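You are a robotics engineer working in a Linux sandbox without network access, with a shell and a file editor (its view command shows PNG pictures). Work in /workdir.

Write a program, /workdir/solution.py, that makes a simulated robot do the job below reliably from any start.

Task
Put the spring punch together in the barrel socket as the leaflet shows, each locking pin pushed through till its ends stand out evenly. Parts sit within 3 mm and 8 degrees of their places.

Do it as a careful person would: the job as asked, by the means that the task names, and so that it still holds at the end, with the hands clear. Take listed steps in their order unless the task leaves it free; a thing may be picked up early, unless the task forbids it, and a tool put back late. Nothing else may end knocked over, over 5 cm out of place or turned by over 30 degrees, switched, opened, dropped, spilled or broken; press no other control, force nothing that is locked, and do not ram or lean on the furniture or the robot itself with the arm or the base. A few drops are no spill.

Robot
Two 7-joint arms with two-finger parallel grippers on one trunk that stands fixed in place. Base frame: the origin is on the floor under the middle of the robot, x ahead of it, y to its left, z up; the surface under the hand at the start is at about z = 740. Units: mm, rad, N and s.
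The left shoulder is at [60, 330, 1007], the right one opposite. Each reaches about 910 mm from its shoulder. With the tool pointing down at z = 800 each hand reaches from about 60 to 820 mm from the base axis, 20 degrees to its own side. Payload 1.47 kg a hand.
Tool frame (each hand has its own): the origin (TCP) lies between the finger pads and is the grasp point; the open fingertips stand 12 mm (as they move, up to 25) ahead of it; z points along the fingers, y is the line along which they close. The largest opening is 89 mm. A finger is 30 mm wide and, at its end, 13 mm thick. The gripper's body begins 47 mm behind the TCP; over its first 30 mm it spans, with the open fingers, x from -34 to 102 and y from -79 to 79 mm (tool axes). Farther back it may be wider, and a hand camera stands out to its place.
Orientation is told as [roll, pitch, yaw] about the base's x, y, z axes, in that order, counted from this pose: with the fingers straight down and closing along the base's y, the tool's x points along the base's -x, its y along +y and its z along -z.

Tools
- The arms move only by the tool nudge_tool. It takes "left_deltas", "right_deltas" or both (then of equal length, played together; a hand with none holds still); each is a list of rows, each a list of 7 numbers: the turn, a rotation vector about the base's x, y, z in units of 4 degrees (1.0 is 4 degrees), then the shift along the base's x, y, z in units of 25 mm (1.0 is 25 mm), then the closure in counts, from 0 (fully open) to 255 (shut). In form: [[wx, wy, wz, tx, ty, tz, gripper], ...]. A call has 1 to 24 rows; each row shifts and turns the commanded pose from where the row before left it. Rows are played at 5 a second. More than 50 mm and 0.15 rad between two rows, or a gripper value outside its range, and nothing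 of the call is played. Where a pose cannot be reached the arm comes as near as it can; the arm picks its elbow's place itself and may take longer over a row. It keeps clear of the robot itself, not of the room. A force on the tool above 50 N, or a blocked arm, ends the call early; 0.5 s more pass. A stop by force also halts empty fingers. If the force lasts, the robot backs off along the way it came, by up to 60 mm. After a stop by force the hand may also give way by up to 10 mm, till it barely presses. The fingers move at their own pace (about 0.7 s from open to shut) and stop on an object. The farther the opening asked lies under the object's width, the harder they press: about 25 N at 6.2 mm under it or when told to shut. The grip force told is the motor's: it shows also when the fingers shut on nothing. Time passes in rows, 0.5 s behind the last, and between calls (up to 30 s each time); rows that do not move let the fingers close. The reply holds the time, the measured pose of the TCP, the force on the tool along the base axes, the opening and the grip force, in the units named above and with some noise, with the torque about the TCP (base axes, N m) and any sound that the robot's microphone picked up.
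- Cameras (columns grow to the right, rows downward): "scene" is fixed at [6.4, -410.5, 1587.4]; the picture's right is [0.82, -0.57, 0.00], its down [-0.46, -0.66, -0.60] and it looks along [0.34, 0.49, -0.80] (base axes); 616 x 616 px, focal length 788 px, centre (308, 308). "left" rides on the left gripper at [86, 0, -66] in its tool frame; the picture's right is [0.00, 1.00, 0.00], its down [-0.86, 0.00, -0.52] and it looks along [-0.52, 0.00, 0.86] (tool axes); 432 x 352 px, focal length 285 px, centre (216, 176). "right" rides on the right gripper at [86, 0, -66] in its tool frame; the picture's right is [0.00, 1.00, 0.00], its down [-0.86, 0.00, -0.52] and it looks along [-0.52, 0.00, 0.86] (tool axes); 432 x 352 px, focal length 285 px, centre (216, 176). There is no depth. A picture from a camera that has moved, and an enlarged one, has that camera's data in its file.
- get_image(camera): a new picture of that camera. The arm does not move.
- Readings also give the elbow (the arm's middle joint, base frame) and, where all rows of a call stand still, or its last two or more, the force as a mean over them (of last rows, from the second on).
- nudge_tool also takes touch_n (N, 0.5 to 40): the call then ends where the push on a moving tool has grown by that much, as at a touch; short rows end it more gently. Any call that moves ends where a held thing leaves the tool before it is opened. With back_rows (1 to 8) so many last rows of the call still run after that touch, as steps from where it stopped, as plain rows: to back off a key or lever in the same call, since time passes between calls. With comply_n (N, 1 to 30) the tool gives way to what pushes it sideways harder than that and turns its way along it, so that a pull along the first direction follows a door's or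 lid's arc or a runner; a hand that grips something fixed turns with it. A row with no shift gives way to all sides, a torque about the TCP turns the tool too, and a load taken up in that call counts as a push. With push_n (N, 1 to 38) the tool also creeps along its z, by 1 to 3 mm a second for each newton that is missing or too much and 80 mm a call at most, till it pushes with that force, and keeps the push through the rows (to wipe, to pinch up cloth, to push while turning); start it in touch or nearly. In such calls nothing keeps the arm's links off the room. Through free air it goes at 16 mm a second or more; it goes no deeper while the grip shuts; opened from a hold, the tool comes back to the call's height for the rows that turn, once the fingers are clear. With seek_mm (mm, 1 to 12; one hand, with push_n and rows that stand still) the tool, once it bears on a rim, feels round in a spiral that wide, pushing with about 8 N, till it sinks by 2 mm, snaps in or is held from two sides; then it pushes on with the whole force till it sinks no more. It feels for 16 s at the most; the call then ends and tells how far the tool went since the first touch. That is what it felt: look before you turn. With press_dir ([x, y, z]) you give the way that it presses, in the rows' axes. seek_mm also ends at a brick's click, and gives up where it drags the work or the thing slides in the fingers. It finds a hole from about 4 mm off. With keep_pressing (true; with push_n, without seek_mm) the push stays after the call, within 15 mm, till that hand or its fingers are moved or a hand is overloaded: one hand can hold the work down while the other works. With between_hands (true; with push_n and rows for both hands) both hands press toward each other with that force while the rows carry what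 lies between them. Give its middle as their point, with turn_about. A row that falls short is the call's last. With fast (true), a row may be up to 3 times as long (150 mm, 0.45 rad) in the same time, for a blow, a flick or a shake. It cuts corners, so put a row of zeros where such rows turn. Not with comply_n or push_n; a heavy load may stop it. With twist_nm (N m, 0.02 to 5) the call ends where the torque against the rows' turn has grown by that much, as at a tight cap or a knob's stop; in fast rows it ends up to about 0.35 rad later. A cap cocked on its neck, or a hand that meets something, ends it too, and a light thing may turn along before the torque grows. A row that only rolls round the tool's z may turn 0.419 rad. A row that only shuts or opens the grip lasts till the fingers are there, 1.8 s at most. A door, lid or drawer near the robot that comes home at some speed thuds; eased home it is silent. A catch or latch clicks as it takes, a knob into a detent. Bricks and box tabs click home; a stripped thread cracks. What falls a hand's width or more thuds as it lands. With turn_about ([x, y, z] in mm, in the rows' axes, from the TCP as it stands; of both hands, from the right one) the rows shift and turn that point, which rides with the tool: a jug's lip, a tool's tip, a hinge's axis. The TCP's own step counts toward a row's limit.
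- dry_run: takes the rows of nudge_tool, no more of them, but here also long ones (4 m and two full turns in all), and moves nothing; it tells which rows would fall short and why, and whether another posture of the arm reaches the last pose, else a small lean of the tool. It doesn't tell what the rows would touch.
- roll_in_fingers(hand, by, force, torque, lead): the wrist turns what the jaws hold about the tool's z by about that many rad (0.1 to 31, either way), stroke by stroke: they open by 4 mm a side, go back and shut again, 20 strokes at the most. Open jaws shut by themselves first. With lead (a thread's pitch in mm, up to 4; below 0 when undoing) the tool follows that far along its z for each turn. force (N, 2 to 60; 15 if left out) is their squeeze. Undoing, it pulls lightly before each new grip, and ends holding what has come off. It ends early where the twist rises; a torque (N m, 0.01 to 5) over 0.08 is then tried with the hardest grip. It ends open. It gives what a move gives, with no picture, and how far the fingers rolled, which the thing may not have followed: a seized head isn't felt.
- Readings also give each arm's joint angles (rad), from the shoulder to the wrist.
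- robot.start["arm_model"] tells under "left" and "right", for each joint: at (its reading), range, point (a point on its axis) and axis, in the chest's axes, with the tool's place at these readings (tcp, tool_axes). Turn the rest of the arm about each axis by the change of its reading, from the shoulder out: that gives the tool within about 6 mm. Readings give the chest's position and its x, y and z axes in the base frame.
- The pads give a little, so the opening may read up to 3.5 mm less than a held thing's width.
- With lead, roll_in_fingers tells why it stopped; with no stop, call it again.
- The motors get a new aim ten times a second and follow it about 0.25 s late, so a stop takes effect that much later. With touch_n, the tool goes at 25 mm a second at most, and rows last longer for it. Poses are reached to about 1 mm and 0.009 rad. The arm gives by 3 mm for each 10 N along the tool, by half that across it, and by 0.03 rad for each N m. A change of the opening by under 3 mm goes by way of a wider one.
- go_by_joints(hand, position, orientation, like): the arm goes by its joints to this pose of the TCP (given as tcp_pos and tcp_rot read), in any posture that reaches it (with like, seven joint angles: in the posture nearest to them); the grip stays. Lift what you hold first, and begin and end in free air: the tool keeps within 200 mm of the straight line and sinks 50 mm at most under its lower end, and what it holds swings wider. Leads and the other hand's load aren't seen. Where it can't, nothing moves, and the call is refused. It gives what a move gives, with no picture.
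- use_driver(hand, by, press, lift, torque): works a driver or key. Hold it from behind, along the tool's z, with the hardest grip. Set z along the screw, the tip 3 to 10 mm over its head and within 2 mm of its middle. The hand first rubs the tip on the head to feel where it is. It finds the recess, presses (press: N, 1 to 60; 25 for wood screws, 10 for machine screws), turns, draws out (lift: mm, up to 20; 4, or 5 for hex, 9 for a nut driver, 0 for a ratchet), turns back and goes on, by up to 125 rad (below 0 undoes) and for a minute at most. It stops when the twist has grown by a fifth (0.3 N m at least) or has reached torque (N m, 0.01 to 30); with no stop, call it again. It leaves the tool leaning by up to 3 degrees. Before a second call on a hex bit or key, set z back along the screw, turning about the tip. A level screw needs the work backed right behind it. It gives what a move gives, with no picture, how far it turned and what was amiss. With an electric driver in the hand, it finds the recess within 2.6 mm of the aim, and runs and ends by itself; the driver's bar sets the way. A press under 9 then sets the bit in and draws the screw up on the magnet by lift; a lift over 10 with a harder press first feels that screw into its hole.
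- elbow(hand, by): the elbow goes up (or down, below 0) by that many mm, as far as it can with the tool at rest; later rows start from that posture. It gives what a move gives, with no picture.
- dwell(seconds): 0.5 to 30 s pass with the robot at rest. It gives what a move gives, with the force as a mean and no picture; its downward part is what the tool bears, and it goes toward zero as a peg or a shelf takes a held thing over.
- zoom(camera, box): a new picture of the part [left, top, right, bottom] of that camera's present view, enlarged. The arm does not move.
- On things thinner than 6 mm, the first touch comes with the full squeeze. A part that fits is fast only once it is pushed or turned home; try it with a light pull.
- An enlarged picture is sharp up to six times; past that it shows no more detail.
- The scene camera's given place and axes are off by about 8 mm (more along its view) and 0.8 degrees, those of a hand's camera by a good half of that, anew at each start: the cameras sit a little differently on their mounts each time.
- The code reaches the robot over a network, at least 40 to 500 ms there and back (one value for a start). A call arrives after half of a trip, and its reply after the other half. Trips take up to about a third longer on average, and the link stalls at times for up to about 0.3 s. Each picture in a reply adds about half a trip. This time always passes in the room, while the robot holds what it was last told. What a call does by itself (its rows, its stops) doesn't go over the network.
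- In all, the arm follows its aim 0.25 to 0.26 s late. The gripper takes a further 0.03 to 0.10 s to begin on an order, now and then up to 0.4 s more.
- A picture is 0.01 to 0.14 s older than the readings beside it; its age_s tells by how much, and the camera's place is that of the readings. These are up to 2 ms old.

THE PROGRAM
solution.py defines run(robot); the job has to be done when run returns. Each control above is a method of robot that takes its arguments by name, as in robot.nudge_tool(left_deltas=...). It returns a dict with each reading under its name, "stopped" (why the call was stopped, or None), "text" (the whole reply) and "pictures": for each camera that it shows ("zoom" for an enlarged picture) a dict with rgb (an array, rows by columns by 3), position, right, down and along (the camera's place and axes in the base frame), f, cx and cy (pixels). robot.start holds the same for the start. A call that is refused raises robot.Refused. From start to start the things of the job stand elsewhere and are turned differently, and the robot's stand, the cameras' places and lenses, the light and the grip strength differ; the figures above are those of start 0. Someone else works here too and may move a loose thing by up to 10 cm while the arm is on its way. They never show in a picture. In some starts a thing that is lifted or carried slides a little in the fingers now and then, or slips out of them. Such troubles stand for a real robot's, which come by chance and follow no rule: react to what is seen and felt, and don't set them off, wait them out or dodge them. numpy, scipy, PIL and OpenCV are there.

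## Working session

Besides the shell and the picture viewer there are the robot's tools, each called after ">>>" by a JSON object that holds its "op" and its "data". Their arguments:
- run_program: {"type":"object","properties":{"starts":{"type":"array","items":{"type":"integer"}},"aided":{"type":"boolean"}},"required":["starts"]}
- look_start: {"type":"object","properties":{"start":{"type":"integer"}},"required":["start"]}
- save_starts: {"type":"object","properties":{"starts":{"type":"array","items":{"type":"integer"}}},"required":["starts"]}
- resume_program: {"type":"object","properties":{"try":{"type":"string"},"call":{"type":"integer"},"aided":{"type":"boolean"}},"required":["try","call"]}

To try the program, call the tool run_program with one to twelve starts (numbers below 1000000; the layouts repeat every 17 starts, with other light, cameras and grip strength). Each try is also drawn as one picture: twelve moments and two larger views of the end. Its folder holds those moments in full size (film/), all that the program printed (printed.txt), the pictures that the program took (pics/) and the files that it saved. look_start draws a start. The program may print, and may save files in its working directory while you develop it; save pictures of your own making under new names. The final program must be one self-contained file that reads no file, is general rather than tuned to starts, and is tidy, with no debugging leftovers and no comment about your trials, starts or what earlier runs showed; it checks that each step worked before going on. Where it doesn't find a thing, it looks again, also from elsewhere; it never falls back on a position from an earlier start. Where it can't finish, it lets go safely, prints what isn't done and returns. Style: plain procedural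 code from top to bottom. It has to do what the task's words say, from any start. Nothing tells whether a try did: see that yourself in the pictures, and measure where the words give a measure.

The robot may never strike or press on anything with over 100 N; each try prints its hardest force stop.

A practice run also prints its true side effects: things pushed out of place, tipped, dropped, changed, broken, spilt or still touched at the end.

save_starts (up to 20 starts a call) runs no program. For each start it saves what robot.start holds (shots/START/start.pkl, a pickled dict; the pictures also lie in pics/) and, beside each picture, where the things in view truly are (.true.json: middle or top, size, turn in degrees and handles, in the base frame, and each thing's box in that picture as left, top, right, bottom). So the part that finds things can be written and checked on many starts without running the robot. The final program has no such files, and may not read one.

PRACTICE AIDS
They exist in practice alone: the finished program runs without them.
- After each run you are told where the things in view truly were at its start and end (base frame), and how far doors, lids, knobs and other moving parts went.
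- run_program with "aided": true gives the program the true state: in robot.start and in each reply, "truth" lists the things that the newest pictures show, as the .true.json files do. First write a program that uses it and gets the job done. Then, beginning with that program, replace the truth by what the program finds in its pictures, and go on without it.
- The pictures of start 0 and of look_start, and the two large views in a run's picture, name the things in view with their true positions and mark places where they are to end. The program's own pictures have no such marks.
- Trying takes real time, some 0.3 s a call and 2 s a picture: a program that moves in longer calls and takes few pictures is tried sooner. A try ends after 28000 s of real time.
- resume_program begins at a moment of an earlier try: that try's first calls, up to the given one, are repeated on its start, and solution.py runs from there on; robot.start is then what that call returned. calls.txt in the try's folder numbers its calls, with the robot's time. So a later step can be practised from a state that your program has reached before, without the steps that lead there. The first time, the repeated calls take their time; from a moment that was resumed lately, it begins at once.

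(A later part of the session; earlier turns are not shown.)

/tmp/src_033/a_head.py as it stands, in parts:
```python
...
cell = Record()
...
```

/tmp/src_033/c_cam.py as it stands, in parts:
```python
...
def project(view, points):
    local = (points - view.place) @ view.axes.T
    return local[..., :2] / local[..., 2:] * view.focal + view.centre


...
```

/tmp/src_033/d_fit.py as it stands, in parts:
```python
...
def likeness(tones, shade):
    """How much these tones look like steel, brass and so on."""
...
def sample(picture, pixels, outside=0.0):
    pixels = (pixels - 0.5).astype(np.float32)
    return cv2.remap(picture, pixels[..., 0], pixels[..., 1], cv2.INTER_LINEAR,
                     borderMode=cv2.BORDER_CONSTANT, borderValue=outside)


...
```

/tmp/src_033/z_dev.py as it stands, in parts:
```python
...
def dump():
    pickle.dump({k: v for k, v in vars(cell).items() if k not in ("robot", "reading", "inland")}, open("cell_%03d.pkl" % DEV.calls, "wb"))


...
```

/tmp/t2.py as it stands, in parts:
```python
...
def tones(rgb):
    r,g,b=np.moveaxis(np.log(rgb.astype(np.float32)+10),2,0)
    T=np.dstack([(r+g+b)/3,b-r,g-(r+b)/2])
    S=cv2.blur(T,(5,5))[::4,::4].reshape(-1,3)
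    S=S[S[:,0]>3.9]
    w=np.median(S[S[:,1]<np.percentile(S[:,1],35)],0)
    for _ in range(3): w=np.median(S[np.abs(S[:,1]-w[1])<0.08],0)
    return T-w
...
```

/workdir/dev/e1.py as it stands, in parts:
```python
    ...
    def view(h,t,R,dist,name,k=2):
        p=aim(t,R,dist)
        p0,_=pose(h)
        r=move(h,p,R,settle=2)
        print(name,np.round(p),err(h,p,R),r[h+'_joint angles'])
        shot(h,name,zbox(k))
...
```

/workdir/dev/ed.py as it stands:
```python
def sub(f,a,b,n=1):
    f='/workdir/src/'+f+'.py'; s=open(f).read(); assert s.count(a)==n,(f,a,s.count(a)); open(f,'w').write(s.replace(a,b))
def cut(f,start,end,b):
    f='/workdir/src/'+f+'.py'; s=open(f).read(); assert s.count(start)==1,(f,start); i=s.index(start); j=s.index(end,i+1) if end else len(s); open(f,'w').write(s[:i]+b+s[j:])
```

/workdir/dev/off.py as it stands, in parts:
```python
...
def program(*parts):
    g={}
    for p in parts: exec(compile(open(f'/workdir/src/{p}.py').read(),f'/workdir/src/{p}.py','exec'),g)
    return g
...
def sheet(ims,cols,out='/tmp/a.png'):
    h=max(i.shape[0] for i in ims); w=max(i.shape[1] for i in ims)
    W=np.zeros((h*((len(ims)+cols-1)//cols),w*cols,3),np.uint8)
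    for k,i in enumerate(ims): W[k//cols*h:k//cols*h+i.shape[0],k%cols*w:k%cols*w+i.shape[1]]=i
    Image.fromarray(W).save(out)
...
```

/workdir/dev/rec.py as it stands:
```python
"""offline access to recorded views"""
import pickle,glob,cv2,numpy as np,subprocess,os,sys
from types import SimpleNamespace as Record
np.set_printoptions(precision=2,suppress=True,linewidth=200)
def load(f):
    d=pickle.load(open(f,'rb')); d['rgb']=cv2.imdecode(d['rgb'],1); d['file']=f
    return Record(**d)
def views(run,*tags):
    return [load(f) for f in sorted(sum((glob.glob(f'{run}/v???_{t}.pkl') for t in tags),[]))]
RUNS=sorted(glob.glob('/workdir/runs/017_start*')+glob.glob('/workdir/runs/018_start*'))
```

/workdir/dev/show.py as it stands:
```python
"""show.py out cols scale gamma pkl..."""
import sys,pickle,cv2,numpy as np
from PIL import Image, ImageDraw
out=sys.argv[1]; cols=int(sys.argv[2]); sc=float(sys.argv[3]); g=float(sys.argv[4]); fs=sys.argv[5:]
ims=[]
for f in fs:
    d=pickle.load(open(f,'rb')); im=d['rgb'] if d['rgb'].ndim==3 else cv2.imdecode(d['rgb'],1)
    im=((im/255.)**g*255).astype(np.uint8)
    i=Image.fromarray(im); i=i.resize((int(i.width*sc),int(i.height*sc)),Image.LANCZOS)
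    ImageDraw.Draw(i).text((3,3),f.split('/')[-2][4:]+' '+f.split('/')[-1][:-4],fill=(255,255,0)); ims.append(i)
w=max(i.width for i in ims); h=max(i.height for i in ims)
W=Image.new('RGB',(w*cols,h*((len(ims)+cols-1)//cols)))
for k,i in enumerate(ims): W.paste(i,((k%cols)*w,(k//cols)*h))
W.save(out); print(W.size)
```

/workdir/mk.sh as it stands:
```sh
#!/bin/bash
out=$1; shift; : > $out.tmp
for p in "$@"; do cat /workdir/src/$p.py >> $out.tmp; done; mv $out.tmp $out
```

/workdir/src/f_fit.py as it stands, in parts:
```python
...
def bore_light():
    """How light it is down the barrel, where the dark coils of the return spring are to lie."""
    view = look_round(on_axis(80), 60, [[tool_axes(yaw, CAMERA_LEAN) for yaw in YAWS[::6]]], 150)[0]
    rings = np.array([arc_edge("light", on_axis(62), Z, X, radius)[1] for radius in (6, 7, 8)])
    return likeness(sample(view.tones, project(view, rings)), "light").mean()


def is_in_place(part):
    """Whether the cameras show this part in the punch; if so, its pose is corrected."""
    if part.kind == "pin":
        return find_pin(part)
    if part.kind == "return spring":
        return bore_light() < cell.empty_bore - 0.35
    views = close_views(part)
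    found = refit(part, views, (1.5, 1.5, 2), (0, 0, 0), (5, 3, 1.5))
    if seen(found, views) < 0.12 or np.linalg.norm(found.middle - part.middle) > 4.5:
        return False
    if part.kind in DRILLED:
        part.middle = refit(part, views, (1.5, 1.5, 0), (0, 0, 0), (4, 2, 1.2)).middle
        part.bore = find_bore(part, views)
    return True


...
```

```bash
cd /workdir; grep -v "   stock \|touch short" runs/034_start253/log.txt | awk '/bore light/{p=1} p' | head -64 | cut -c1-210; ./py dev/show.py pics/a.png 4 0.75 0.7 runs/034_start253/v*borelight.pkl
```

```text
[309 t524 v64]    bore light -0.52
[309 t524 v64] == do_step return spring  cpu 186
[318 t541 v67]    examine return spring at [375.8  91.3 768. ] err [-0.2 -0.7  0. ] tilt 0/0 0.57
[329 t559 v68]    last look left return spring at [376.2  91.7 768. ] err [ 0.2 -0.3  0. ] tilt 0/0 0.6
[333 t564 v69]    last look left return spring at [375.8  91.2 768. ] err [-0.2 -0.8  0. ] tilt 0/0 0.68
[337 t570 v70]    last look left return spring at [376.5  92.1 768. ] err [0.5 0.1 0. ] tilt 0/0 0.58
[347 t585 v70]    picked left return spring [ 1.   0.  34.7] [ -0.1   0.  -57.3] yaw 104 w 9.3
[348 t585 v70]    NOTE heard: thud, thud
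[348 t588 v70]    DROP return spring [338.2 -35.3 932.1]
[349 t590 v70] SETBACK dropped on purpose: return spring | play < travel < go_before < fit_upright < do_step
[352 t596 v70] == do_step return spring again cpu 191
[356 t602 v71]    bore light -0.64
[356 t602 v71]   in place False return spring at [ 316.9 -110.2  778. ] err [ -48.1 -109.2   33. ] tilt 0/90 0.57 [0.57] off axis [0. 0. 0.]
[411 t708 v86]    examine return spring at [364.6  -0.8 745. ] err [-0.4  0.2  0. ] tilt 90/90 yaw err 179.8 0.41
[411 t708 v86] SETBACK no way to take the return spring | shove < move_aside < take < fit_upright < do_step
[414 t746 v86] == do_step return spring again cpu 269
[418 t753 v87]    bore light -0.79
[418 t753 v87]   in place False return spring at [ 316.9 -110.2  778. ] err [ -48.1 -109.2   33. ] tilt 0/90 0.41 [0.41] off axis [0. 0. 0.]
[470 t861 v102]    examine return spring at [364.2  -1.2 745. ] err [-0.8 -0.2  0. ] tilt 90/90 yaw err 179.4 0.46
[470 t861 v102] SETBACK no way to take the return spring | shove < move_aside < take < fit_upright < do_step
[473 t899 v102] == do_step return spring again cpu 347
[477 t906 v103]    bore light -0.58
[477 t906 v103]   in place False return spring at [ 316.9 -110.2  778. ] err [ -48.1 -109.2   33. ] tilt 0/90 0.46 [0.46] off axis [0. 0. 0.]
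[531 t1014 v118]    examine return spring at [364.2  -1.1 745. ] err [-0.8 -0.1  0. ] tilt 90/90 yaw err 179.8 0.44
[531 t1014 v118] SETBACK no way to take the return spring | shove < move_aside < take < fit_upright < do_step
[534 t1051 v118] == do_step return spring again cpu 415
[538 t1057 v119]    bore light -0.84
[538 t1057 v119]   in place False return spring at [ 316.9 -110.2  778. ] err [ -48.1 -109.2   33. ] tilt 0/90 0.44 [0.44] off axis [0. 0. 0.]
[590 t1166 v134]    examine return spring at [363.9   0.2 745. ] err [-1.1  1.2  0. ] tilt 90/90 yaw err 174.5 0.41
[590 t1166 v134] SETBACK no way to take the return spring | shove < move_aside < take < fit_upright < do_step
[593 t1196 v134] == do_step return spring again cpu 481
[597 t1203 v135]    bore light -0.69
[597 t1203 v135]   in place False return spring at [ 316.9 -110.2  778. ] err [ -48.1 -109.2   33. ] tilt 0/90 0.41 [0.41] off axis [0. 0. 0.]
[649 t1307 v150]    examine return spring at [364.4   1.  745. ] err [-0.6  2.   0. ] tilt 90/90 yaw err 173.2 0.4
[649 t1307 v150] SETBACK no way to take the return spring | shove < move_aside < take < fit_upright < do_step
[652 t1341 v150] == do_step return spring again cpu 540
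[656 t1347 v151]    bore light -0.69
[656 t1347 v151]   in place False return spring at [ 316.9 -110.2  778. ] err [ -48.1 -109.2   33. ] tilt 0/90 0.4 [0.4] off axis [0. 0. 0.]
[710 t1448 v166]    examine return spring at [364.5  -1.1 745. ] err [-0.5 -0.1  0. ] tilt 90/90 yaw err 179.7 0.4
[710 t1448 v166] SETBACK no way to take the return spring | shove < move_aside < take < fit_upright < do_step
[713 t1486 v166] == do_step return spring again cpu 623
[717 t1492 v167]    bore light -0.88
[717 t1492 v167]   in place True return spring at [ 316.9 -110.2  778. ] err [ -48.1 -109.2   33. ] tilt 0/90 0.4 [0.4] off axis [0. 0. 0.]
[717 t1492 v167] == do_step plunger  cpu 623
[726 t1507 v170]    examine plunger at [366.8  34.4 816. ] err [-0.2 -0.6  0. ] tilt 0/0 bore err -1.1 0.83
[736 t1523 v171]    last look left plunger at [367.7  34.9 816. ] err [ 0.7 -0.1  0. ] tilt 0/0 bore err -1.1 0.87
[745 t1534 v172]    sag -1.0 plunger at [368.3  34.7 816. ] err [ 0.3 -0.3  0. ] tilt 0/0 bore err -1.1
[748 t1537 v173]    sag -1.0 plunger at [367.1  35.2 871.9] err [ 0.1 -0.8 -0.1] tilt 0/0 bore err -1.1
[748 t1537 v173]    picked left plunger [-0.5  0.  59.1] [  0.1   0.  -57.3] yaw 75 w 18.5
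[749 t1539 v173]    DROP plunger [350.7 -12.9 870.7]
[750 t1541 v173] SETBACK dropped on purpose: plunger | play < travel < go_before < fit_upright < do_step
[753 t1547 v173] == do_step plunger again cpu 625
[763 t1562 v176]   in place False plunger at [ 316.8 -110.2  828. ] err [ -50.2 -145.2   12. ] tilt 0/0 0.0 [0.0] off axis [0. 0. 0.]
[815 t1660 v191]    examine plunger at [367.1  34.9 816. ] err [ 0.1 -0.1  0. ] tilt 0/0 bore err 0.3 0.78
[825 t1677 v192]    last look left plunger at [367.7  35.5 816. ] err [0.7 0.5 0. ] tilt 0/0 bore err 0.3 0.85
[834 t1687 v193]    sag -1.0 plunger at [367.3  35.5 816. ] err [0.3 0.5 0. ] tilt 0/0 bore err 0.3
[837 t1691 v194]    sag -1.0 plunger at [367.1  35.9 870.9] err [ 0.1  0.9 -0.1] tilt 0/0 bore err 0.3
[837 t1691 v194]    picked left plunger [-1.9  0.  59.8] [  0.2   0.  -57.3] yaw 90 w 18.2
[841 t1697 v195]    sag -1.0 plunger at [ 317.1 -111.2  929.1] err [ 0.1  0.8 -0.9] tilt 0/0 bore err 0.7
[858 t1719 v195]    lower_in True [ 316.8 -110.2  861. ] [ 316.4 -109.7  827.5]
[870 t1737 v198]   in place True plunger at [ 314.  -110.4  828. ] err [-3.  -0.4  4. ] tilt 0/1 bore err -2.8 0.8 [0.01] off axis [-2.8 -0.3  0. ]
[870 t1737 v198] == do_step pin  cpu 663
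[879 t1750 v201]    examine pin at [ 422.9 -130.   743. ] err [-0.1 -1.   0. ] tilt 90/0 yaw err -0.2 0.74
[888 t1765 v204]    examine pin at [516.5 100.4 743. ] err [-0.5 -0.6  0. ] tilt 90/11 yaw err 0.4 0.59
(1296, 528)
```

View /workdir/pics/a.png

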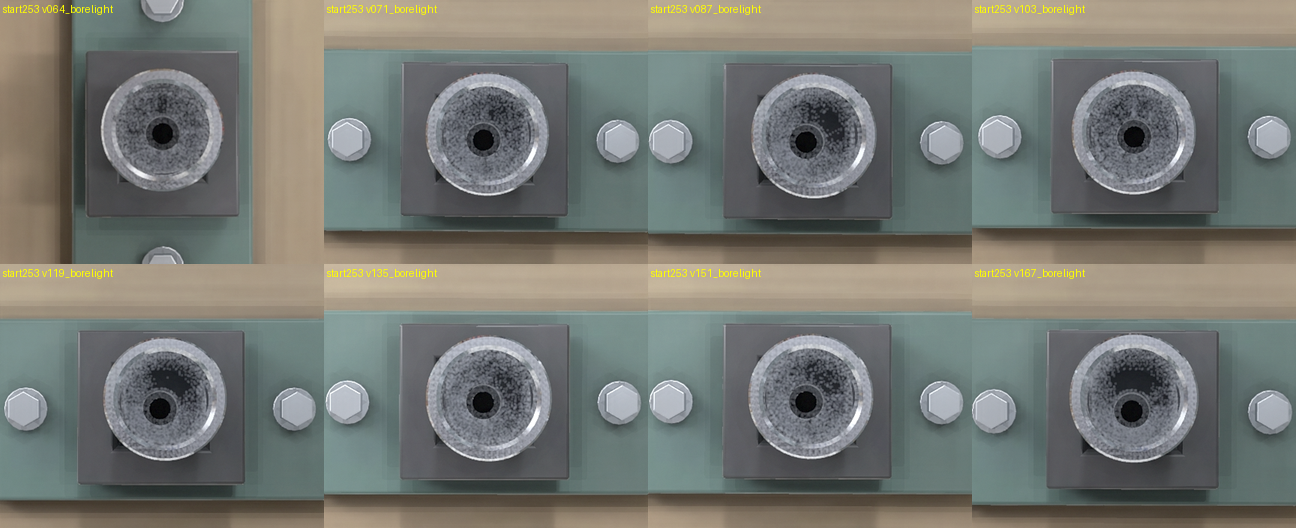

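```bash
cd /workdir && cat > dev/borel.py <<'E'
from off import *
g=program(*'a_head b_motion c_cam d_fit d_stock e_act f_fit'.split()); cell=g['cell']; cell.bench=740.
D=[]
for run in sorted(glob.glob('/workdir/runs/0[23]*')):
    fs=sorted(glob.glob(run+'/v*_borelight.pkl'))
    for i,f in enumerate(fs):
        v=load(f); g['develop'](v); cell.socket=v.socket; cell.fitted=[Record(**p) for p in v.fitted]
        sp=[t for t in v.truth if t['name']=='return spring']
        # the truth list may be stale or lack the hidden spring
        inside=None if not sp else bool(np.hypot(*(np.array(sp[0]['centre'][:2])-v.socket[:2]))<8 and sp[0]['centre'][2]<790)
        if i==0: inside=False
        ang=np.arange(48)*np.pi/24; R=np.arange(1,10,.5)
        P=g['on_axis'](62)+R[:,None,None]*np.stack([np.cos(ang),np.sin(ang),0*ang],-1)
        L=g['sample'](v.tones[...,0].copy(),g['project'](v,P))
        p=g['project'](v,g['on_axis'](80)); s=v.focal/np.linalg.norm(v.place-g['on_axis'](80))
        im=cv2.resize(cv2.getRectSubPix(v.rgb,(int(34*s),)*2,tuple(map(float,p))),(120,120))
        D.append(dict(run=run[-12:],i=i,inside=inside,L=L,im=im,off=np.hypot(*(v.place-g['on_axis'](80))[:2])))
pickle.dump(D,open('/tmp/bore.pkl','wb')); print(len(D),[sum(d['inside']==k for d in D) for k in (True,False,None)])
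E
./py dev/borel.py && ./py - <<'E'
from off import *
D=pickle.load(open('/tmp/bore.pkl','rb'))
for name,sel in (('a',[d for d in D if d['inside']][-60:]),('b',sorted([d for d in D if d['inside'] is False],key=lambda d:d['L'][10:15].mean())[:30]+[d for d in D if d['inside'] is None][:30])):
    ims=[]
    for d in sel:
        im=((d['im']/255.)**.7*255).astype(np.uint8); cv2.putText(im,'%s %.2f'%(d['run'][-3:],d['L'][10:15].mean()),(2,10),0,.35,(255,255,0),1); ims.append(im)
    sheet(ims,10,'/workdir/pics/%s.png'%name)
E
```

```text
255 [53, 202, 0]
```

View /workdir/pics/a.png

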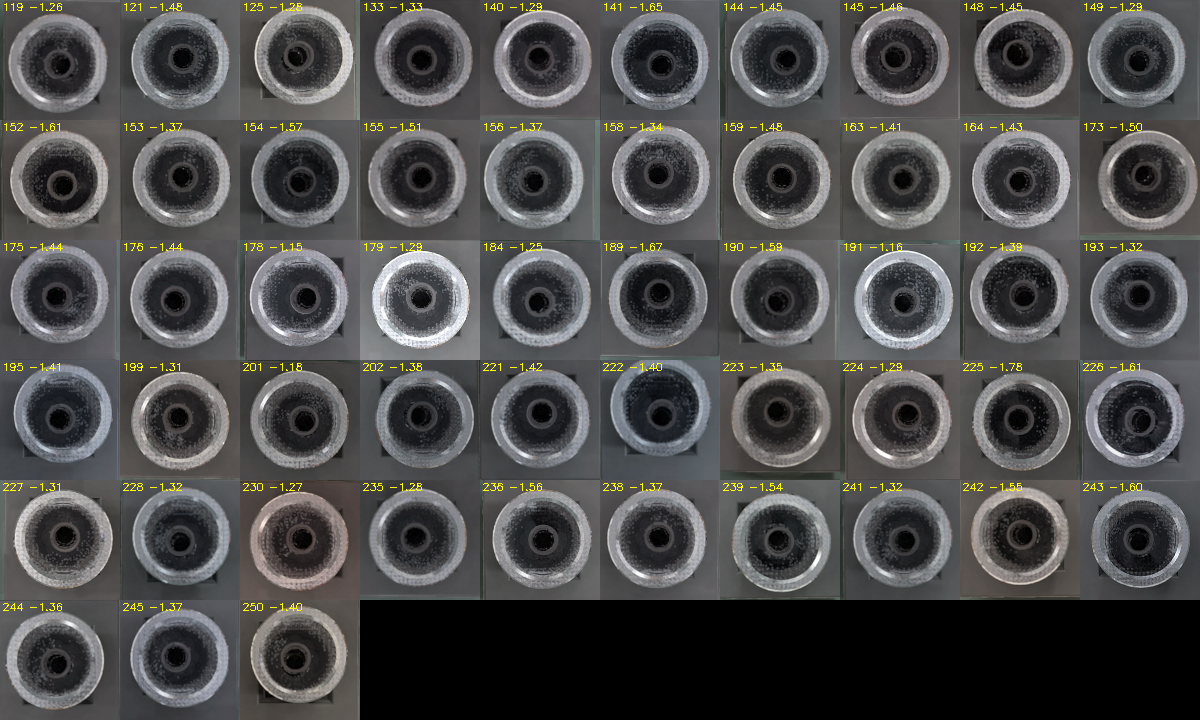

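View /workdir/pics/b.png

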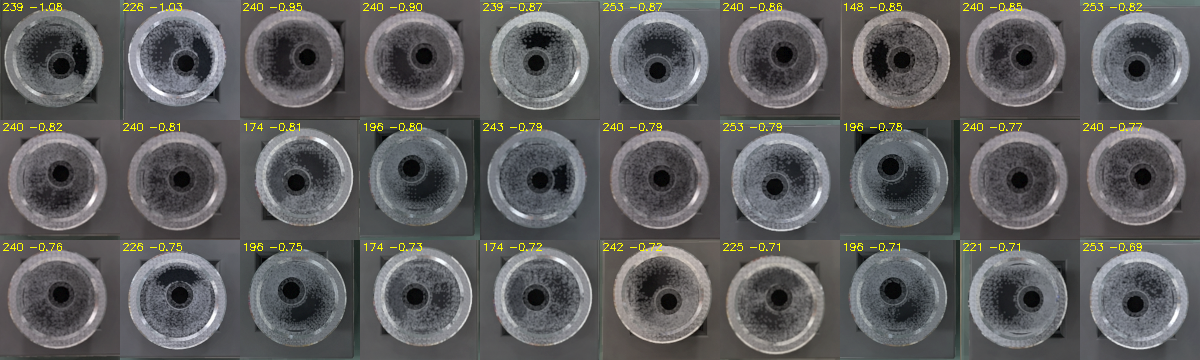

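```bash
cd /workdir && ./py - <<'E'
from off import *
from scipy import ndimage
D=pickle.load(open('/tmp/bore.pkl','rb'))
R=np.arange(1,10,.5)
def test(name,f):
    base={d['run']:f(d['L']) for d in D if d['i']==0}
    a=np.array([f(d['L'])-base[d['run']] for d in D if d['inside']]); b=np.array([f(d['L'])-base[d['run']] for d in D if not d['inside'] and d['i']])
    A=np.array([f(d['L']) for d in D if d['inside']]); B=np.array([f(d['L']) for d in D if not d['inside']])
    print('%-22s rel in max %.2f mean %.2f sd %.2f | empty min %.2f mean %.2f sd %.2f | d %.1f || abs in max %.2f empty min %.2f d %.1f'%(name,a.max(),a.mean(),a.std(),b.min(),b.mean(),b.std(),(b.mean()-a.mean())/(a.std()+b.std()),A.max(),B.min(),(B.mean()-A.mean())/(A.std()+B.std())))
for lo,hi in ((6,8),(5,7),(5,6),(4,6),(5.5,7),(4,8),(4.5,6.5)):
    s=(R>=lo)&(R<=hi)
    test('mean %s-%s'%(lo,hi),lambda L:L[s].mean())
    for q in (50,70,85): test('p%d %s-%s'%(q,lo,hi),lambda L:np.percentile(L[s],q))
print(np.percentile([d['off'] for d in D],[50,90,100]))
E
```

```text
mean 6-8               rel in max -0.46 mean -0.90 sd 0.15 | empty min -0.32 mean -0.04 sd 0.11 | d 3.4 || abs in max -1.15 empty min -1.08 d 3.0
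p50 6-8                rel in max -0.29 mean -1.03 sd 0.18 | empty min -0.41 mean -0.01 sd 0.15 | d 3.1 || abs in max -1.19 empty min -1.31 d 3.4
p70 6-8                rel in max -0.90 mean -1.11 sd 0.11 | empty min -0.34 mean -0.02 sd 0.10 | d 5.2 || abs in max -1.06 empty min -0.69 d 4.3
p85 6-8                rel in max -0.60 mean -1.04 sd 0.17 | empty min -0.33 mean -0.02 sd 0.10 | d 3.7 || abs in max -0.78 empty min -0.59 d 3.3
mean 5-7               rel in max -0.24 mean -0.80 sd 0.17 | empty min -0.51 mean -0.04 sd 0.14 | d 2.5 || abs in max -1.09 empty min -1.13 d 2.5
p50 5-7                rel in max -0.23 mean -0.96 sd 0.18 | empty min -0.53 mean -0.02 sd 0.17 | d 2.7 || abs in max -1.17 empty min -1.19 d 3.0
p70 5-7                rel in max -0.58 mean -1.01 sd 0.14 | empty min -0.33 mean -0.01 sd 0.13 | d 3.8 || abs in max -0.95 empty min -0.75 d 3.7
p85 5-7                rel in max -0.51 mean -0.79 sd 0.17 | empty min -0.28 mean -0.02 sd 0.09 | d 2.9 || abs in max -0.63 empty min -0.57 d 2.5
mean 5-6               rel in max -0.10 mean -0.73 sd 0.19 | empty min -0.63 mean -0.05 sd 0.17 | d 1.9 || abs in max -1.03 empty min -1.15 d 2.1
p50 5-6                rel in max -0.16 mean -0.91 sd 0.20 | empty min -0.59 mean -0.03 sd 0.19 | d 2.3 || abs in max -1.11 empty min -1.38 d 2.6
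p70 5-6                rel in max -0.36 mean -0.87 sd 0.18 | empty min -0.42 mean -0.02 sd 0.14 | d 2.6 || abs in max -0.83 empty min -0.85 d 2.7
p85 5-6                rel in max -0.37 mean -0.66 sd 0.17 | empty min -0.31 mean -0.02 sd 0.10 | d 2.4 || abs in max -0.54 empty min -0.58 d 2.1
mean 4-6               rel in max -0.00 mean -0.58 sd 0.18 | empty min -0.66 mean -0.05 sd 0.17 | d 1.5 || abs in max -0.94 empty min -1.23 d 1.7
p50 4-6                rel in max -0.05 mean -0.74 sd 0.22 | empty min -0.67 mean -0.03 sd 0.20 | d 1.7 || abs in max -0.92 empty min -1.41 d 1.9
p70 4-6                rel in max -0.08 mean -0.60 sd 0.18 | empty min -0.43 mean -0.03 sd 0.14 | d 1.8 || abs in max -0.57 empty min -0.90 d 1.7
p85 4-6                rel in max -0.20 mean -0.54 sd 0.12 | empty min -0.32 mean -0.02 sd 0.11 | d 2.2 || abs in max -0.46 empty min -0.61 d 2.0
mean 5.5-7             rel in max -0.33 mean -0.86 sd 0.17 | empty min -0.43 mean -0.03 sd 0.13 | d 2.8 || abs in max -1.11 empty min -1.11 d 2.7
p50 5.5-7              rel in max -0.20 mean -1.00 sd 0.18 | empty min -0.46 mean -0.02 sd 0.16 | d 2.9 || abs in max -1.18 empty min -1.24 d 3.1
p70 5.5-7              rel in max -0.81 mean -1.07 sd 0.12 | empty min -0.34 mean -0.01 sd 0.11 | d 4.5 || abs in max -0.99 empty min -0.68 d 4.1
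p85 5.5-7              rel in max -0.55 mean -0.94 sd 0.20 | empty min -0.31 mean -0.01 sd 0.10 | d 3.1 || abs in max -0.66 empty min -0.59 d 2.9
mean 4-8               rel in max -0.22 mean -0.73 sd 0.16 | empty min -0.49 mean -0.04 sd 0.13 | d 2.4 || abs in max -1.06 empty min -1.12 d 2.4
p50 4-8                rel in max -0.26 mean -0.91 sd 0.17 | empty min -0.47 mean -0.03 sd 0.15 | d 2.8 || abs in max -1.15 empty min -1.14 d 3.0
p70 4-8                rel in max -0.46 mean -0.89 sd 0.16 | empty min -0.30 mean -0.02 sd 0.11 | d 3.3 || abs in max -0.87 empty min -0.70 d 3.0
p85 4-8                rel in max -0.42 mean -0.65 sd 0.12 | empty min -0.28 mean -0.02 sd 0.09 | d 3.0 || abs in max -0.54 empty min -0.58 d 2.5
mean 4.5-6.5           rel in max -0.12 mean -0.70 sd 0.18 | empty min -0.63 mean -0.05 sd 0.16 | d 1.9 || abs in max -1.02 empty min -1.14 d 2.1
p50 4.5-6.5            rel in max -0.16 mean -0.88 sd 0.19 | empty min -0.58 mean -0.03 sd 0.19 | d 2.2 || abs in max -1.12 empty min -1.38 d 2.6
p70 4.5-6.5            rel in max -0.27 mean -0.83 sd 0.18 | empty min -0.41 mean -0.02 sd 0.14 | d 2.6 || abs in max -0.80 empty min -0.83 d 2.6
p85 4.5-6.5            rel in max -0.41 mean -0.61 sd 0.11 | empty min -0.27 mean -0.02 sd 0.10 | d 2.8 || abs in max -0.52 empty min -0.57 d 2.4
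[ 4.05  6.77 12.63]
```

```bash
cd /workdir && ./py - <<'E'
from ed import *
sub('f_fit','''    """How light it is down the barrel, where the dark coils of the return spring are to lie."""''','''    """How light the lighter side of the barrel's bore is; the return spring makes it dark all round."""''')
sub('f_fit','''    return likeness(sample(view.tones, project(view, rings)), "light").mean()''','''    return np.percentile(likeness(sample(view.tones, project(view, rings)), "light"), 70)''')
sub('f_fit','cell.empty_bore - 0.35','cell.empty_bore - 0.6')
E
for s in 240 247 249; do echo "=== $s"; grep -v "   stock [pcob]\|stock done\|bore light\|in place False\|== do_step" runs/034_start$s/log.txt | awk '/DROP return/{p=1} p' | head -44 | cut -c1-170; done
```

```text
=== 240
[463 t771 v93]    DROP return spring [384.5  92.6 935. ]
[464 t773 v93] SETBACK dropped on purpose: return spring | play < travel < go_before < fit_upright < do_step
[514 t837 v106]    stock return spring at [311.  119.4 745. ] err [0.  0.4 0. ] tilt 90/90 yaw err -179.4 0.29
[523 t881 v109]    examine return spring at [310.7 119.7 745. ] err [-0.3  0.7  0. ] tilt 90/90 yaw err 179.9 0.62
[534 t902 v110]    last look left return spring at [310.3 119.1 745. ] err [-0.7  0.1  0. ] tilt 90/90 yaw err 178.9 0.42
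[547 t916 v110]     touch short by [-1.5  0.1 -0.7] [-0.5, -0.7, 0.7] None
[549 t919 v110]    picked left return spring [-1.   0.  33.8] [-40.    0.  -41.1] yaw 91 w 9.5
[550 t919 v110]    NOTE heard: thud
[550 t926 v110] SETBACK the return spring slipped out of the fingers | play < play < travel < go_before < fit_upright < do_step
[601 t992 v123]    stock return spring at [444.1 103.3 753.1] err [-5.9  4.3  8.1] tilt 89/90 yaw err 11.7 0.13
[610 t1037 v126]    examine FAILED return spring at [444.1 103.3 753.1] err [-5.9  4.3  8.1] tilt 89/90 yaw err 11.7 [0.11] 0.42
[610 t1037 v126] SETBACK the return spring is not where it seemed to be | examine < take < fit_upright < do_step
[659 t1101 v139]    stock return spring at [443.6 168.4 752.7] err [-6.4 69.4  7.7] tilt 87/90 yaw err 101.4 0.12
[668 t1145 v142]    examine return spring at [440.3 169.  755.2] err [-9.7 70.  10.2] tilt 89/90 yaw err 102.2 0.17
[668 t1145 v142]    examine return spring at [440.3 169.  755.2] err [-9.7 70.  10.2] tilt 89/90 yaw err 102.2 0.17
[678 t1165 v143]    last look left return spring at [440.  168.3 755.2] err [-10.   69.3  10.2] tilt 89/90 yaw err 103.3 0.19
[687 t1176 v143]     touch short by [-0.2  0.6 -1.5] [-0.2, -0.6, -0.1] None
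[687 t1176 v143] SETBACK the fingers came down on something at the return spring | pick_up < move_aside < take < fit_upright < do_step
[738 t1242 v156]    stock return spring at [443.1 168.5 755.3] err [-6.9 69.5 10.3] tilt 86/90 yaw err 101.8 0.13
[747 t1287 v159]    examine return spring at [437.7 170.1 754.8] err [-12.3  71.1   9.8] tilt 89/90 yaw err 102.0 0.16
[756 t1302 v160]    last look right return spring at [439.7 170.4 754.8] err [-10.3  71.4   9.8] tilt 89/90 yaw err 102.1 0.31
[756 t1302 v160] SETBACK no way to take the return spring | approach < pick_up < take < fit_upright < do_step
[806 t1368 v173]    stock return spring at [ 343.8 -107.3  761.3] err [-106.2 -206.3   16.3] tilt 89/90 yaw err 49.8 0.08
[815 t1410 v176]    examine FAILED return spring at [ 343.8 -107.3  761.3] err [-106.2 -206.3   16.3] tilt 89/90 yaw err 49.8 [0.12] 0.31
[815 t1410 v176] SETBACK the return spring is not where it seemed to be | examine < take < fit_upright < do_step
[864 t1471 v189]    stock return spring at [445.  167.6 753.8] err [-5.  68.6  8.8] tilt 83/90 yaw err 103.0 0.13
[873 t1516 v192]    examine return spring at [439.9 168.9 754.8] err [-10.1  69.9   9.8] tilt 90/90 yaw err 102.1 0.15
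[882 t1531 v193]    last look right return spring at [439.9 169.6 754.8] err [-10.1  70.6   9.8] tilt 90/90 yaw err 102.1 0.27
[892 t1542 v193]     touch short by [-0.9 -0.3 -6.9] [-0.4, -0.6, 0.2] None
[892 t1542 v193] SETBACK the fingers came down on something at the return spring | pick_up < take < fit_upright < do_step
[943 t1607 v206]    stock return spring at [443.3 168.9 752.7] err [-6.7 69.9  7.7] tilt 90/90 yaw err 103.4 0.11
[952 t1651 v209]    examine return spring at [438.  169.8 754.6] err [-12.   70.8   9.6] tilt 90/90 yaw err 102.1 0.16
[952 t1651 v209]    examine return spring at [438.  169.8 754.6] err [-12.   70.8   9.6] tilt 90/90 yaw err 102.1 0.16
[962 t1672 v210]    last look left return spring at [438.6 170.  754.6] err [-11.4  71.    9.6] tilt 90/90 yaw err 102.7 0.22
[969 t1681 v210]     touch short by [ 0.6  0.1 -1.8] [0.6, 0.7, 1.1] None
[969 t1681 v210] SETBACK the fingers came down on something at the return spring | pick_up < move_aside < take < fit_upright < do_step
[1020 t1745 v223]    stock return spring at [449.8 103.  764. ] err [-0.2  4.  19. ] tilt 0/90 0.08
[1029 t1788 v226]    examine FAILED return spring at [449.8 103.  764. ] err [-0.2  4.  19. ] tilt 0/90 [0.0] 0.22
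[1029 t1788 v226] SETBACK the return spring is not where it seemed to be | examine < take < fit_upright < do_step
[1078 t1850 v239]    stock return spring at [445.4 167.5 745. ] err [-4.6 68.5  0. ] tilt 90/90 yaw err 103.0 0.13
[1087 t1896 v242]    examine return spring at [439.3 169.5 754.5] err [-10.7  70.5   9.5] tilt 89/90 yaw err 102.1 0.15
[1087 t1896 v242]    examine return spring at [439.3 169.5 754.5] err [-10.7  70.5   9.5] tilt 89/90 yaw err 102.1 0.15
[1097 t1915 v243]    last look left return spring at [439.3 168.9 754.5] err [-10.7  69.9   9.5] tilt 89/90 yaw err 103.3 0.2
[1104 t1924 v243]     touch short by [-0.2  1.3 -2.6] [0.2, 0.5, 0.0] None
=== 247
[287 t502 v64]    DROP return spring [320.4 -87.2 933.2]
[288 t504 v64] SETBACK dropped on purpose: return spring | play < travel < go_before < fit_upright < do_step
[338 t572 v77]    stock return spring at [356.2 -70.6 751.7] err [2.2 1.4 0.7] tilt 72/105 yaw err 1.2 0.16
[349 t621 v80]    examine return spring at [355.  -72.3 752.4] err [ 1.  -0.3  1.4] tilt 68/105 yaw err 13.5 0.14
[358 t637 v81]    last look right return spring at [354.4 -72.1 752.4] err [ 0.4 -0.1  1.4] tilt 68/105 yaw err 10.2 0.31
[358 t637 v81] SETBACK no way to take the return spring | approach < pick_up < take < fit_upright < do_step
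[408 t702 v94]    stock return spring at [381.6 100.9 751.6] err [ 27.6 172.9   0.6] tilt 86/105 yaw err -55.1 0.15
[417 t745 v97]    examine return spring at [380.  106.8 755.9] err [ 26.  178.8   4.9] tilt 89/105 yaw err -54.7 0.14
[427 t762 v98]    last look left return spring at [380.3 106.2 755.9] err [ 26.3 178.2   4.9] tilt 89/105 yaw err -54.2 0.34
[435 t772 v98]     touch short by [ 1.7  0.1 -5.6] [-0.4, -0.7, 0.3] None
[435 t772 v98] SETBACK the fingers came down on something at the return spring | pick_up < take < fit_upright < do_step
[486 t840 v111]    stock return spring at [354.2 -73.1 750.5] err [ 0.2 -1.1 -0.5] tilt 75/105 yaw err 10.5 0.14
[495 t885 v114]    examine return spring at [353.5 -71.3 749.1] err [-0.5  0.7 -1.9] tilt 72/105 yaw err 11.6 0.14
[495 t885 v114] SETBACK no way to take the return spring | shove < move_aside < take < fit_upright < do_step
[544 t984 v127]    stock return spring at [382.7 100.2 745. ] err [ 28.7 172.2  -6. ] tilt 90/105 yaw err -53.5 0.18
[553 t1028 v130]    examine FAILED return spring at [382.7 100.2 745. ] err [ 28.7 172.2  -6. ] tilt 90/105 yaw err -53.5 [0.06] 0.34
[553 t1028 v130] SETBACK the return spring is not where it seemed to be | examine < take < fit_upright < do_step
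[602 t1094 v143]    stock return spring at [340.4 -65.8 772. ] err [-13.6   6.2  21. ] tilt 0/105 0.15
[612 t1145 v146]    examine FAILED return spring at [340.4 -65.8 772. ] err [-13.6   6.2  21. ] tilt 0/105 [0.0] 0.34
[612 t1145 v146] SETBACK the return spring is not where it seemed to be | examine < take < fit_upright < do_step
[661 t1213 v159]    stock return spring at [355.5 -71.4 753. ] err [1.5 0.6 2. ] tilt 71/105 yaw err 3.7 0.18
[670 t1257 v162]    examine return spring at [354.  -71.4 750.9] err [-0.   0.6 -0.1] tilt 69/105 yaw err 10.3 0.14
[670 t1257 v162] SETBACK no way to take the return spring | shove < move_aside < take < fit_upright < do_step
[719 t1343 v175]    stock return spring at [350.9 -71.1 745. ] err [-3.1  0.9 -6. ] tilt 90/105 yaw err -51.4 0.09
[728 t1388 v178]    examine FAILED return spring at [350.9 -71.1 745. ] err [-3.1  0.9 -6. ] tilt 90/105 yaw err -51.4 [0.1] 0.34
[728 t1388 v178] SETBACK the return spring is not where it seemed to be | examine < take < fit_upright < do_step
[777 t1448 v191]    stock return spring at [355.7 -77.2 764. ] err [ 1.7 -5.2 13. ] tilt 0/105 0.16
[786 t1495 v194]    examine FAILED return spring at [355.7 -77.2 764. ] err [ 1.7 -5.2 13. ] tilt 0/105 [0.0] 0.34
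[786 t1495 v194] SETBACK the return spring is not where it seemed to be | examine < take < fit_upright < do_step
[835 t1560 v207]    stock return spring at [381.1  76.1 753.7] err [ 27.1 148.1   2.7] tilt 89/105 yaw err -54.7 0.12
[844 t1604 v210]    examine FAILED return spring at [381.1  76.1 753.7] err [ 27.1 148.1   2.7] tilt 89/105 yaw err -54.7 [0.06] 0.34
[844 t1604 v210] SETBACK the return spring is not where it seemed to be | examine < take < fit_upright < do_step
[844 t1604 v210] == clear_hands  cpu 671
[847 t1612 v210] end cpu 671
=== 249
[361 t740 v82]    DROP return spring [349.7 -42.6 882.7]
[362 t742 v82] SETBACK dropped on purpose: return spring | play < travel < go_before < fit_upright < do_step
[412 t822 v95]    stock return spring at [360.8  26.2 745. ] err [1.8 1.2 0. ] tilt 90/90 yaw err 178.9 0.29
[421 t868 v98]    examine return spring at [358.3  24.7 745. ] err [-0.7 -0.3  0. ] tilt 90/90 yaw err -178.4 0.34
[421 t868 v98]    examine return spring at [358.3  24.7 745. ] err [-0.7 -0.3  0. ] tilt 90/90 yaw err -178.4 0.34
[431 t892 v99]    last look left return spring at [358.7  24.2 745. ] err [-0.3 -0.8  0. ] tilt 90/90 yaw err 179.8 0.5
[439 t908 v99]     touch short by [ 0.1  0.9 -4.9] [-0.1, -0.7, -0.1] None
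[439 t908 v99] SETBACK the fingers came down on something at the return spring | pick_up < move_aside < take < fit_upright < do_step
[490 t992 v112]    stock return spring at [360.5  25.6 745. ] err [1.5 0.6 0. ] tilt 90/90 yaw err -176.5 0.34
[501 t1053 v115]    examine return spring at [358.5  25.1 745. ] err [-0.5  0.1  0. ] tilt 90/90 yaw err 180.0 0.34
[501 t1053 v115] SETBACK no way to take the return spring | shove < move_aside < take < fit_upright < do_step
[550 t1169 v128]    stock return spring at [360.2  26.3 745. ] err [1.2 1.3 0. ] tilt 90/90 yaw err 178.5 0.32
[559 t1220 v131]    examine return spring at [359.2  24.5 745. ] err [ 0.2 -0.5  0. ] tilt 90/90 yaw err 179.7 0.38
[559 t1220 v131] SETBACK no way to take the return spring | shove < move_aside < take < fit_upright < do_step
[608 t1330 v144]    stock return spring at [360.7  26.  745. ] err [1.7 1.  0. ] tilt 90/90 yaw err -175.2 0.29
[619 t1391 v147]    examine return spring at [359.   24.3 745. ] err [-0.  -0.7  0. ] tilt 90/90 yaw err -179.1 0.38
[619 t1391 v147] SETBACK no way to take the return spring | shove < move_aside < take < fit_upright < do_step
[668 t1495 v160]    stock return spring at [359.8  26.6 745. ] err [0.8 1.6 0. ] tilt 90/90 yaw err -177.7 0.30
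[678 t1545 v163]    examine return spring at [358.5  25.2 745. ] err [-0.5  0.2  0. ] tilt 90/90 yaw err -179.6 0.42
[678 t1545 v163] SETBACK no way to take the return spring | shove < move_aside < take < fit_upright < do_step
[727 t1652 v176]    stock return spring at [360.2  26.4 745. ] err [1.2 1.4 0. ] tilt 90/90 yaw err 177.6 0.32
[736 t1698 v179]    examine return spring at [359.5  24.8 745. ] err [ 0.5 -0.2  0. ] tilt 90/90 yaw err -179.6 0.37
[736 t1698 v179] SETBACK no way to take the return spring | shove < move_aside < take < fit_upright < do_step
[785 t1805 v192]    stock return spring at [360.3  25.9 745. ] err [1.3 0.9 0. ] tilt 90/90 yaw err -177.6 0.32
[796 t1866 v195]    examine return spring at [358.4  24.9 745. ] err [-0.6 -0.1  0. ] tilt 90/90 yaw err -178.8 0.42
[796 t1866 v195] SETBACK no way to take the return spring | shove < move_aside < take < fit_upright < do_step
[845 t1976 v208]    stock return spring at [360.5  26.7 745. ] err [1.5 1.7 0. ] tilt 90/90 yaw err 179.5 0.33
[855 t2027 v211]    examine return spring at [358.6  25.2 745. ] err [-0.4  0.2  0. ] tilt 90/90 yaw err 180.0 0.45
[855 t2027 v211] SETBACK no way to take the return spring | shove < move_aside < take < fit_upright < do_step
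[904 t2136 v224]    stock return spring at [360.5  25.4 745. ] err [1.5 0.4 0. ] tilt 90/90 yaw err -179.3 0.31
[913 t2183 v227]    examine return spring at [358.3  24.8 745. ] err [-0.7 -0.2  0. ] tilt 90/90 yaw err -178.3 0.36
[913 t2183 v227] SETBACK no way to take the return spring | shove < move_aside < take < fit_upright < do_step
[913 t2183 v227] == clear_hands  cpu 829
[916 t2220 v227] end cpu 829
```

```bash
cd /workdir; ls; wc -l src/*; cat build.sh; ls runs | tail -20
```

```text
__pycache__
both.sh
build.sh
dev
mk.sh
pics
py
runs
shots
solution.py
src
start0
     18 src/NOTES.md
    132 src/a_head.py
    401 src/b_motion.py
     78 src/c_cam.py
     52 src/c_cam_old.py
    267 src/d_fit.py
    314 src/d_stock.py
    403 src/e_act.py
    454 src/e_act_old.py
    258 src/f_fit.py
     88 src/g_run.py
      0 src/old
     14 src/t_kin.py
     11 src/x_exp.py
     15 src/x_res.py
    163 src/z_dev.py
    213 src/z_truth.py
    213 src/z_truth_old.py
   3094 total
cd /workdir; ./mk.sh solution.py a_head b_motion c_cam d_fit d_stock e_act f_fit g_run $1
033_start225
033_start226
033_start227
033_start228
033_start230
033_start233
033_start235
033_start236
034_start238
034_start239
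034_start240
034_start241
034_start242
034_start243
034_start244
034_start245
034_start247
034_start249
034_start250
034_start253wc: src/old: Is a directory
```

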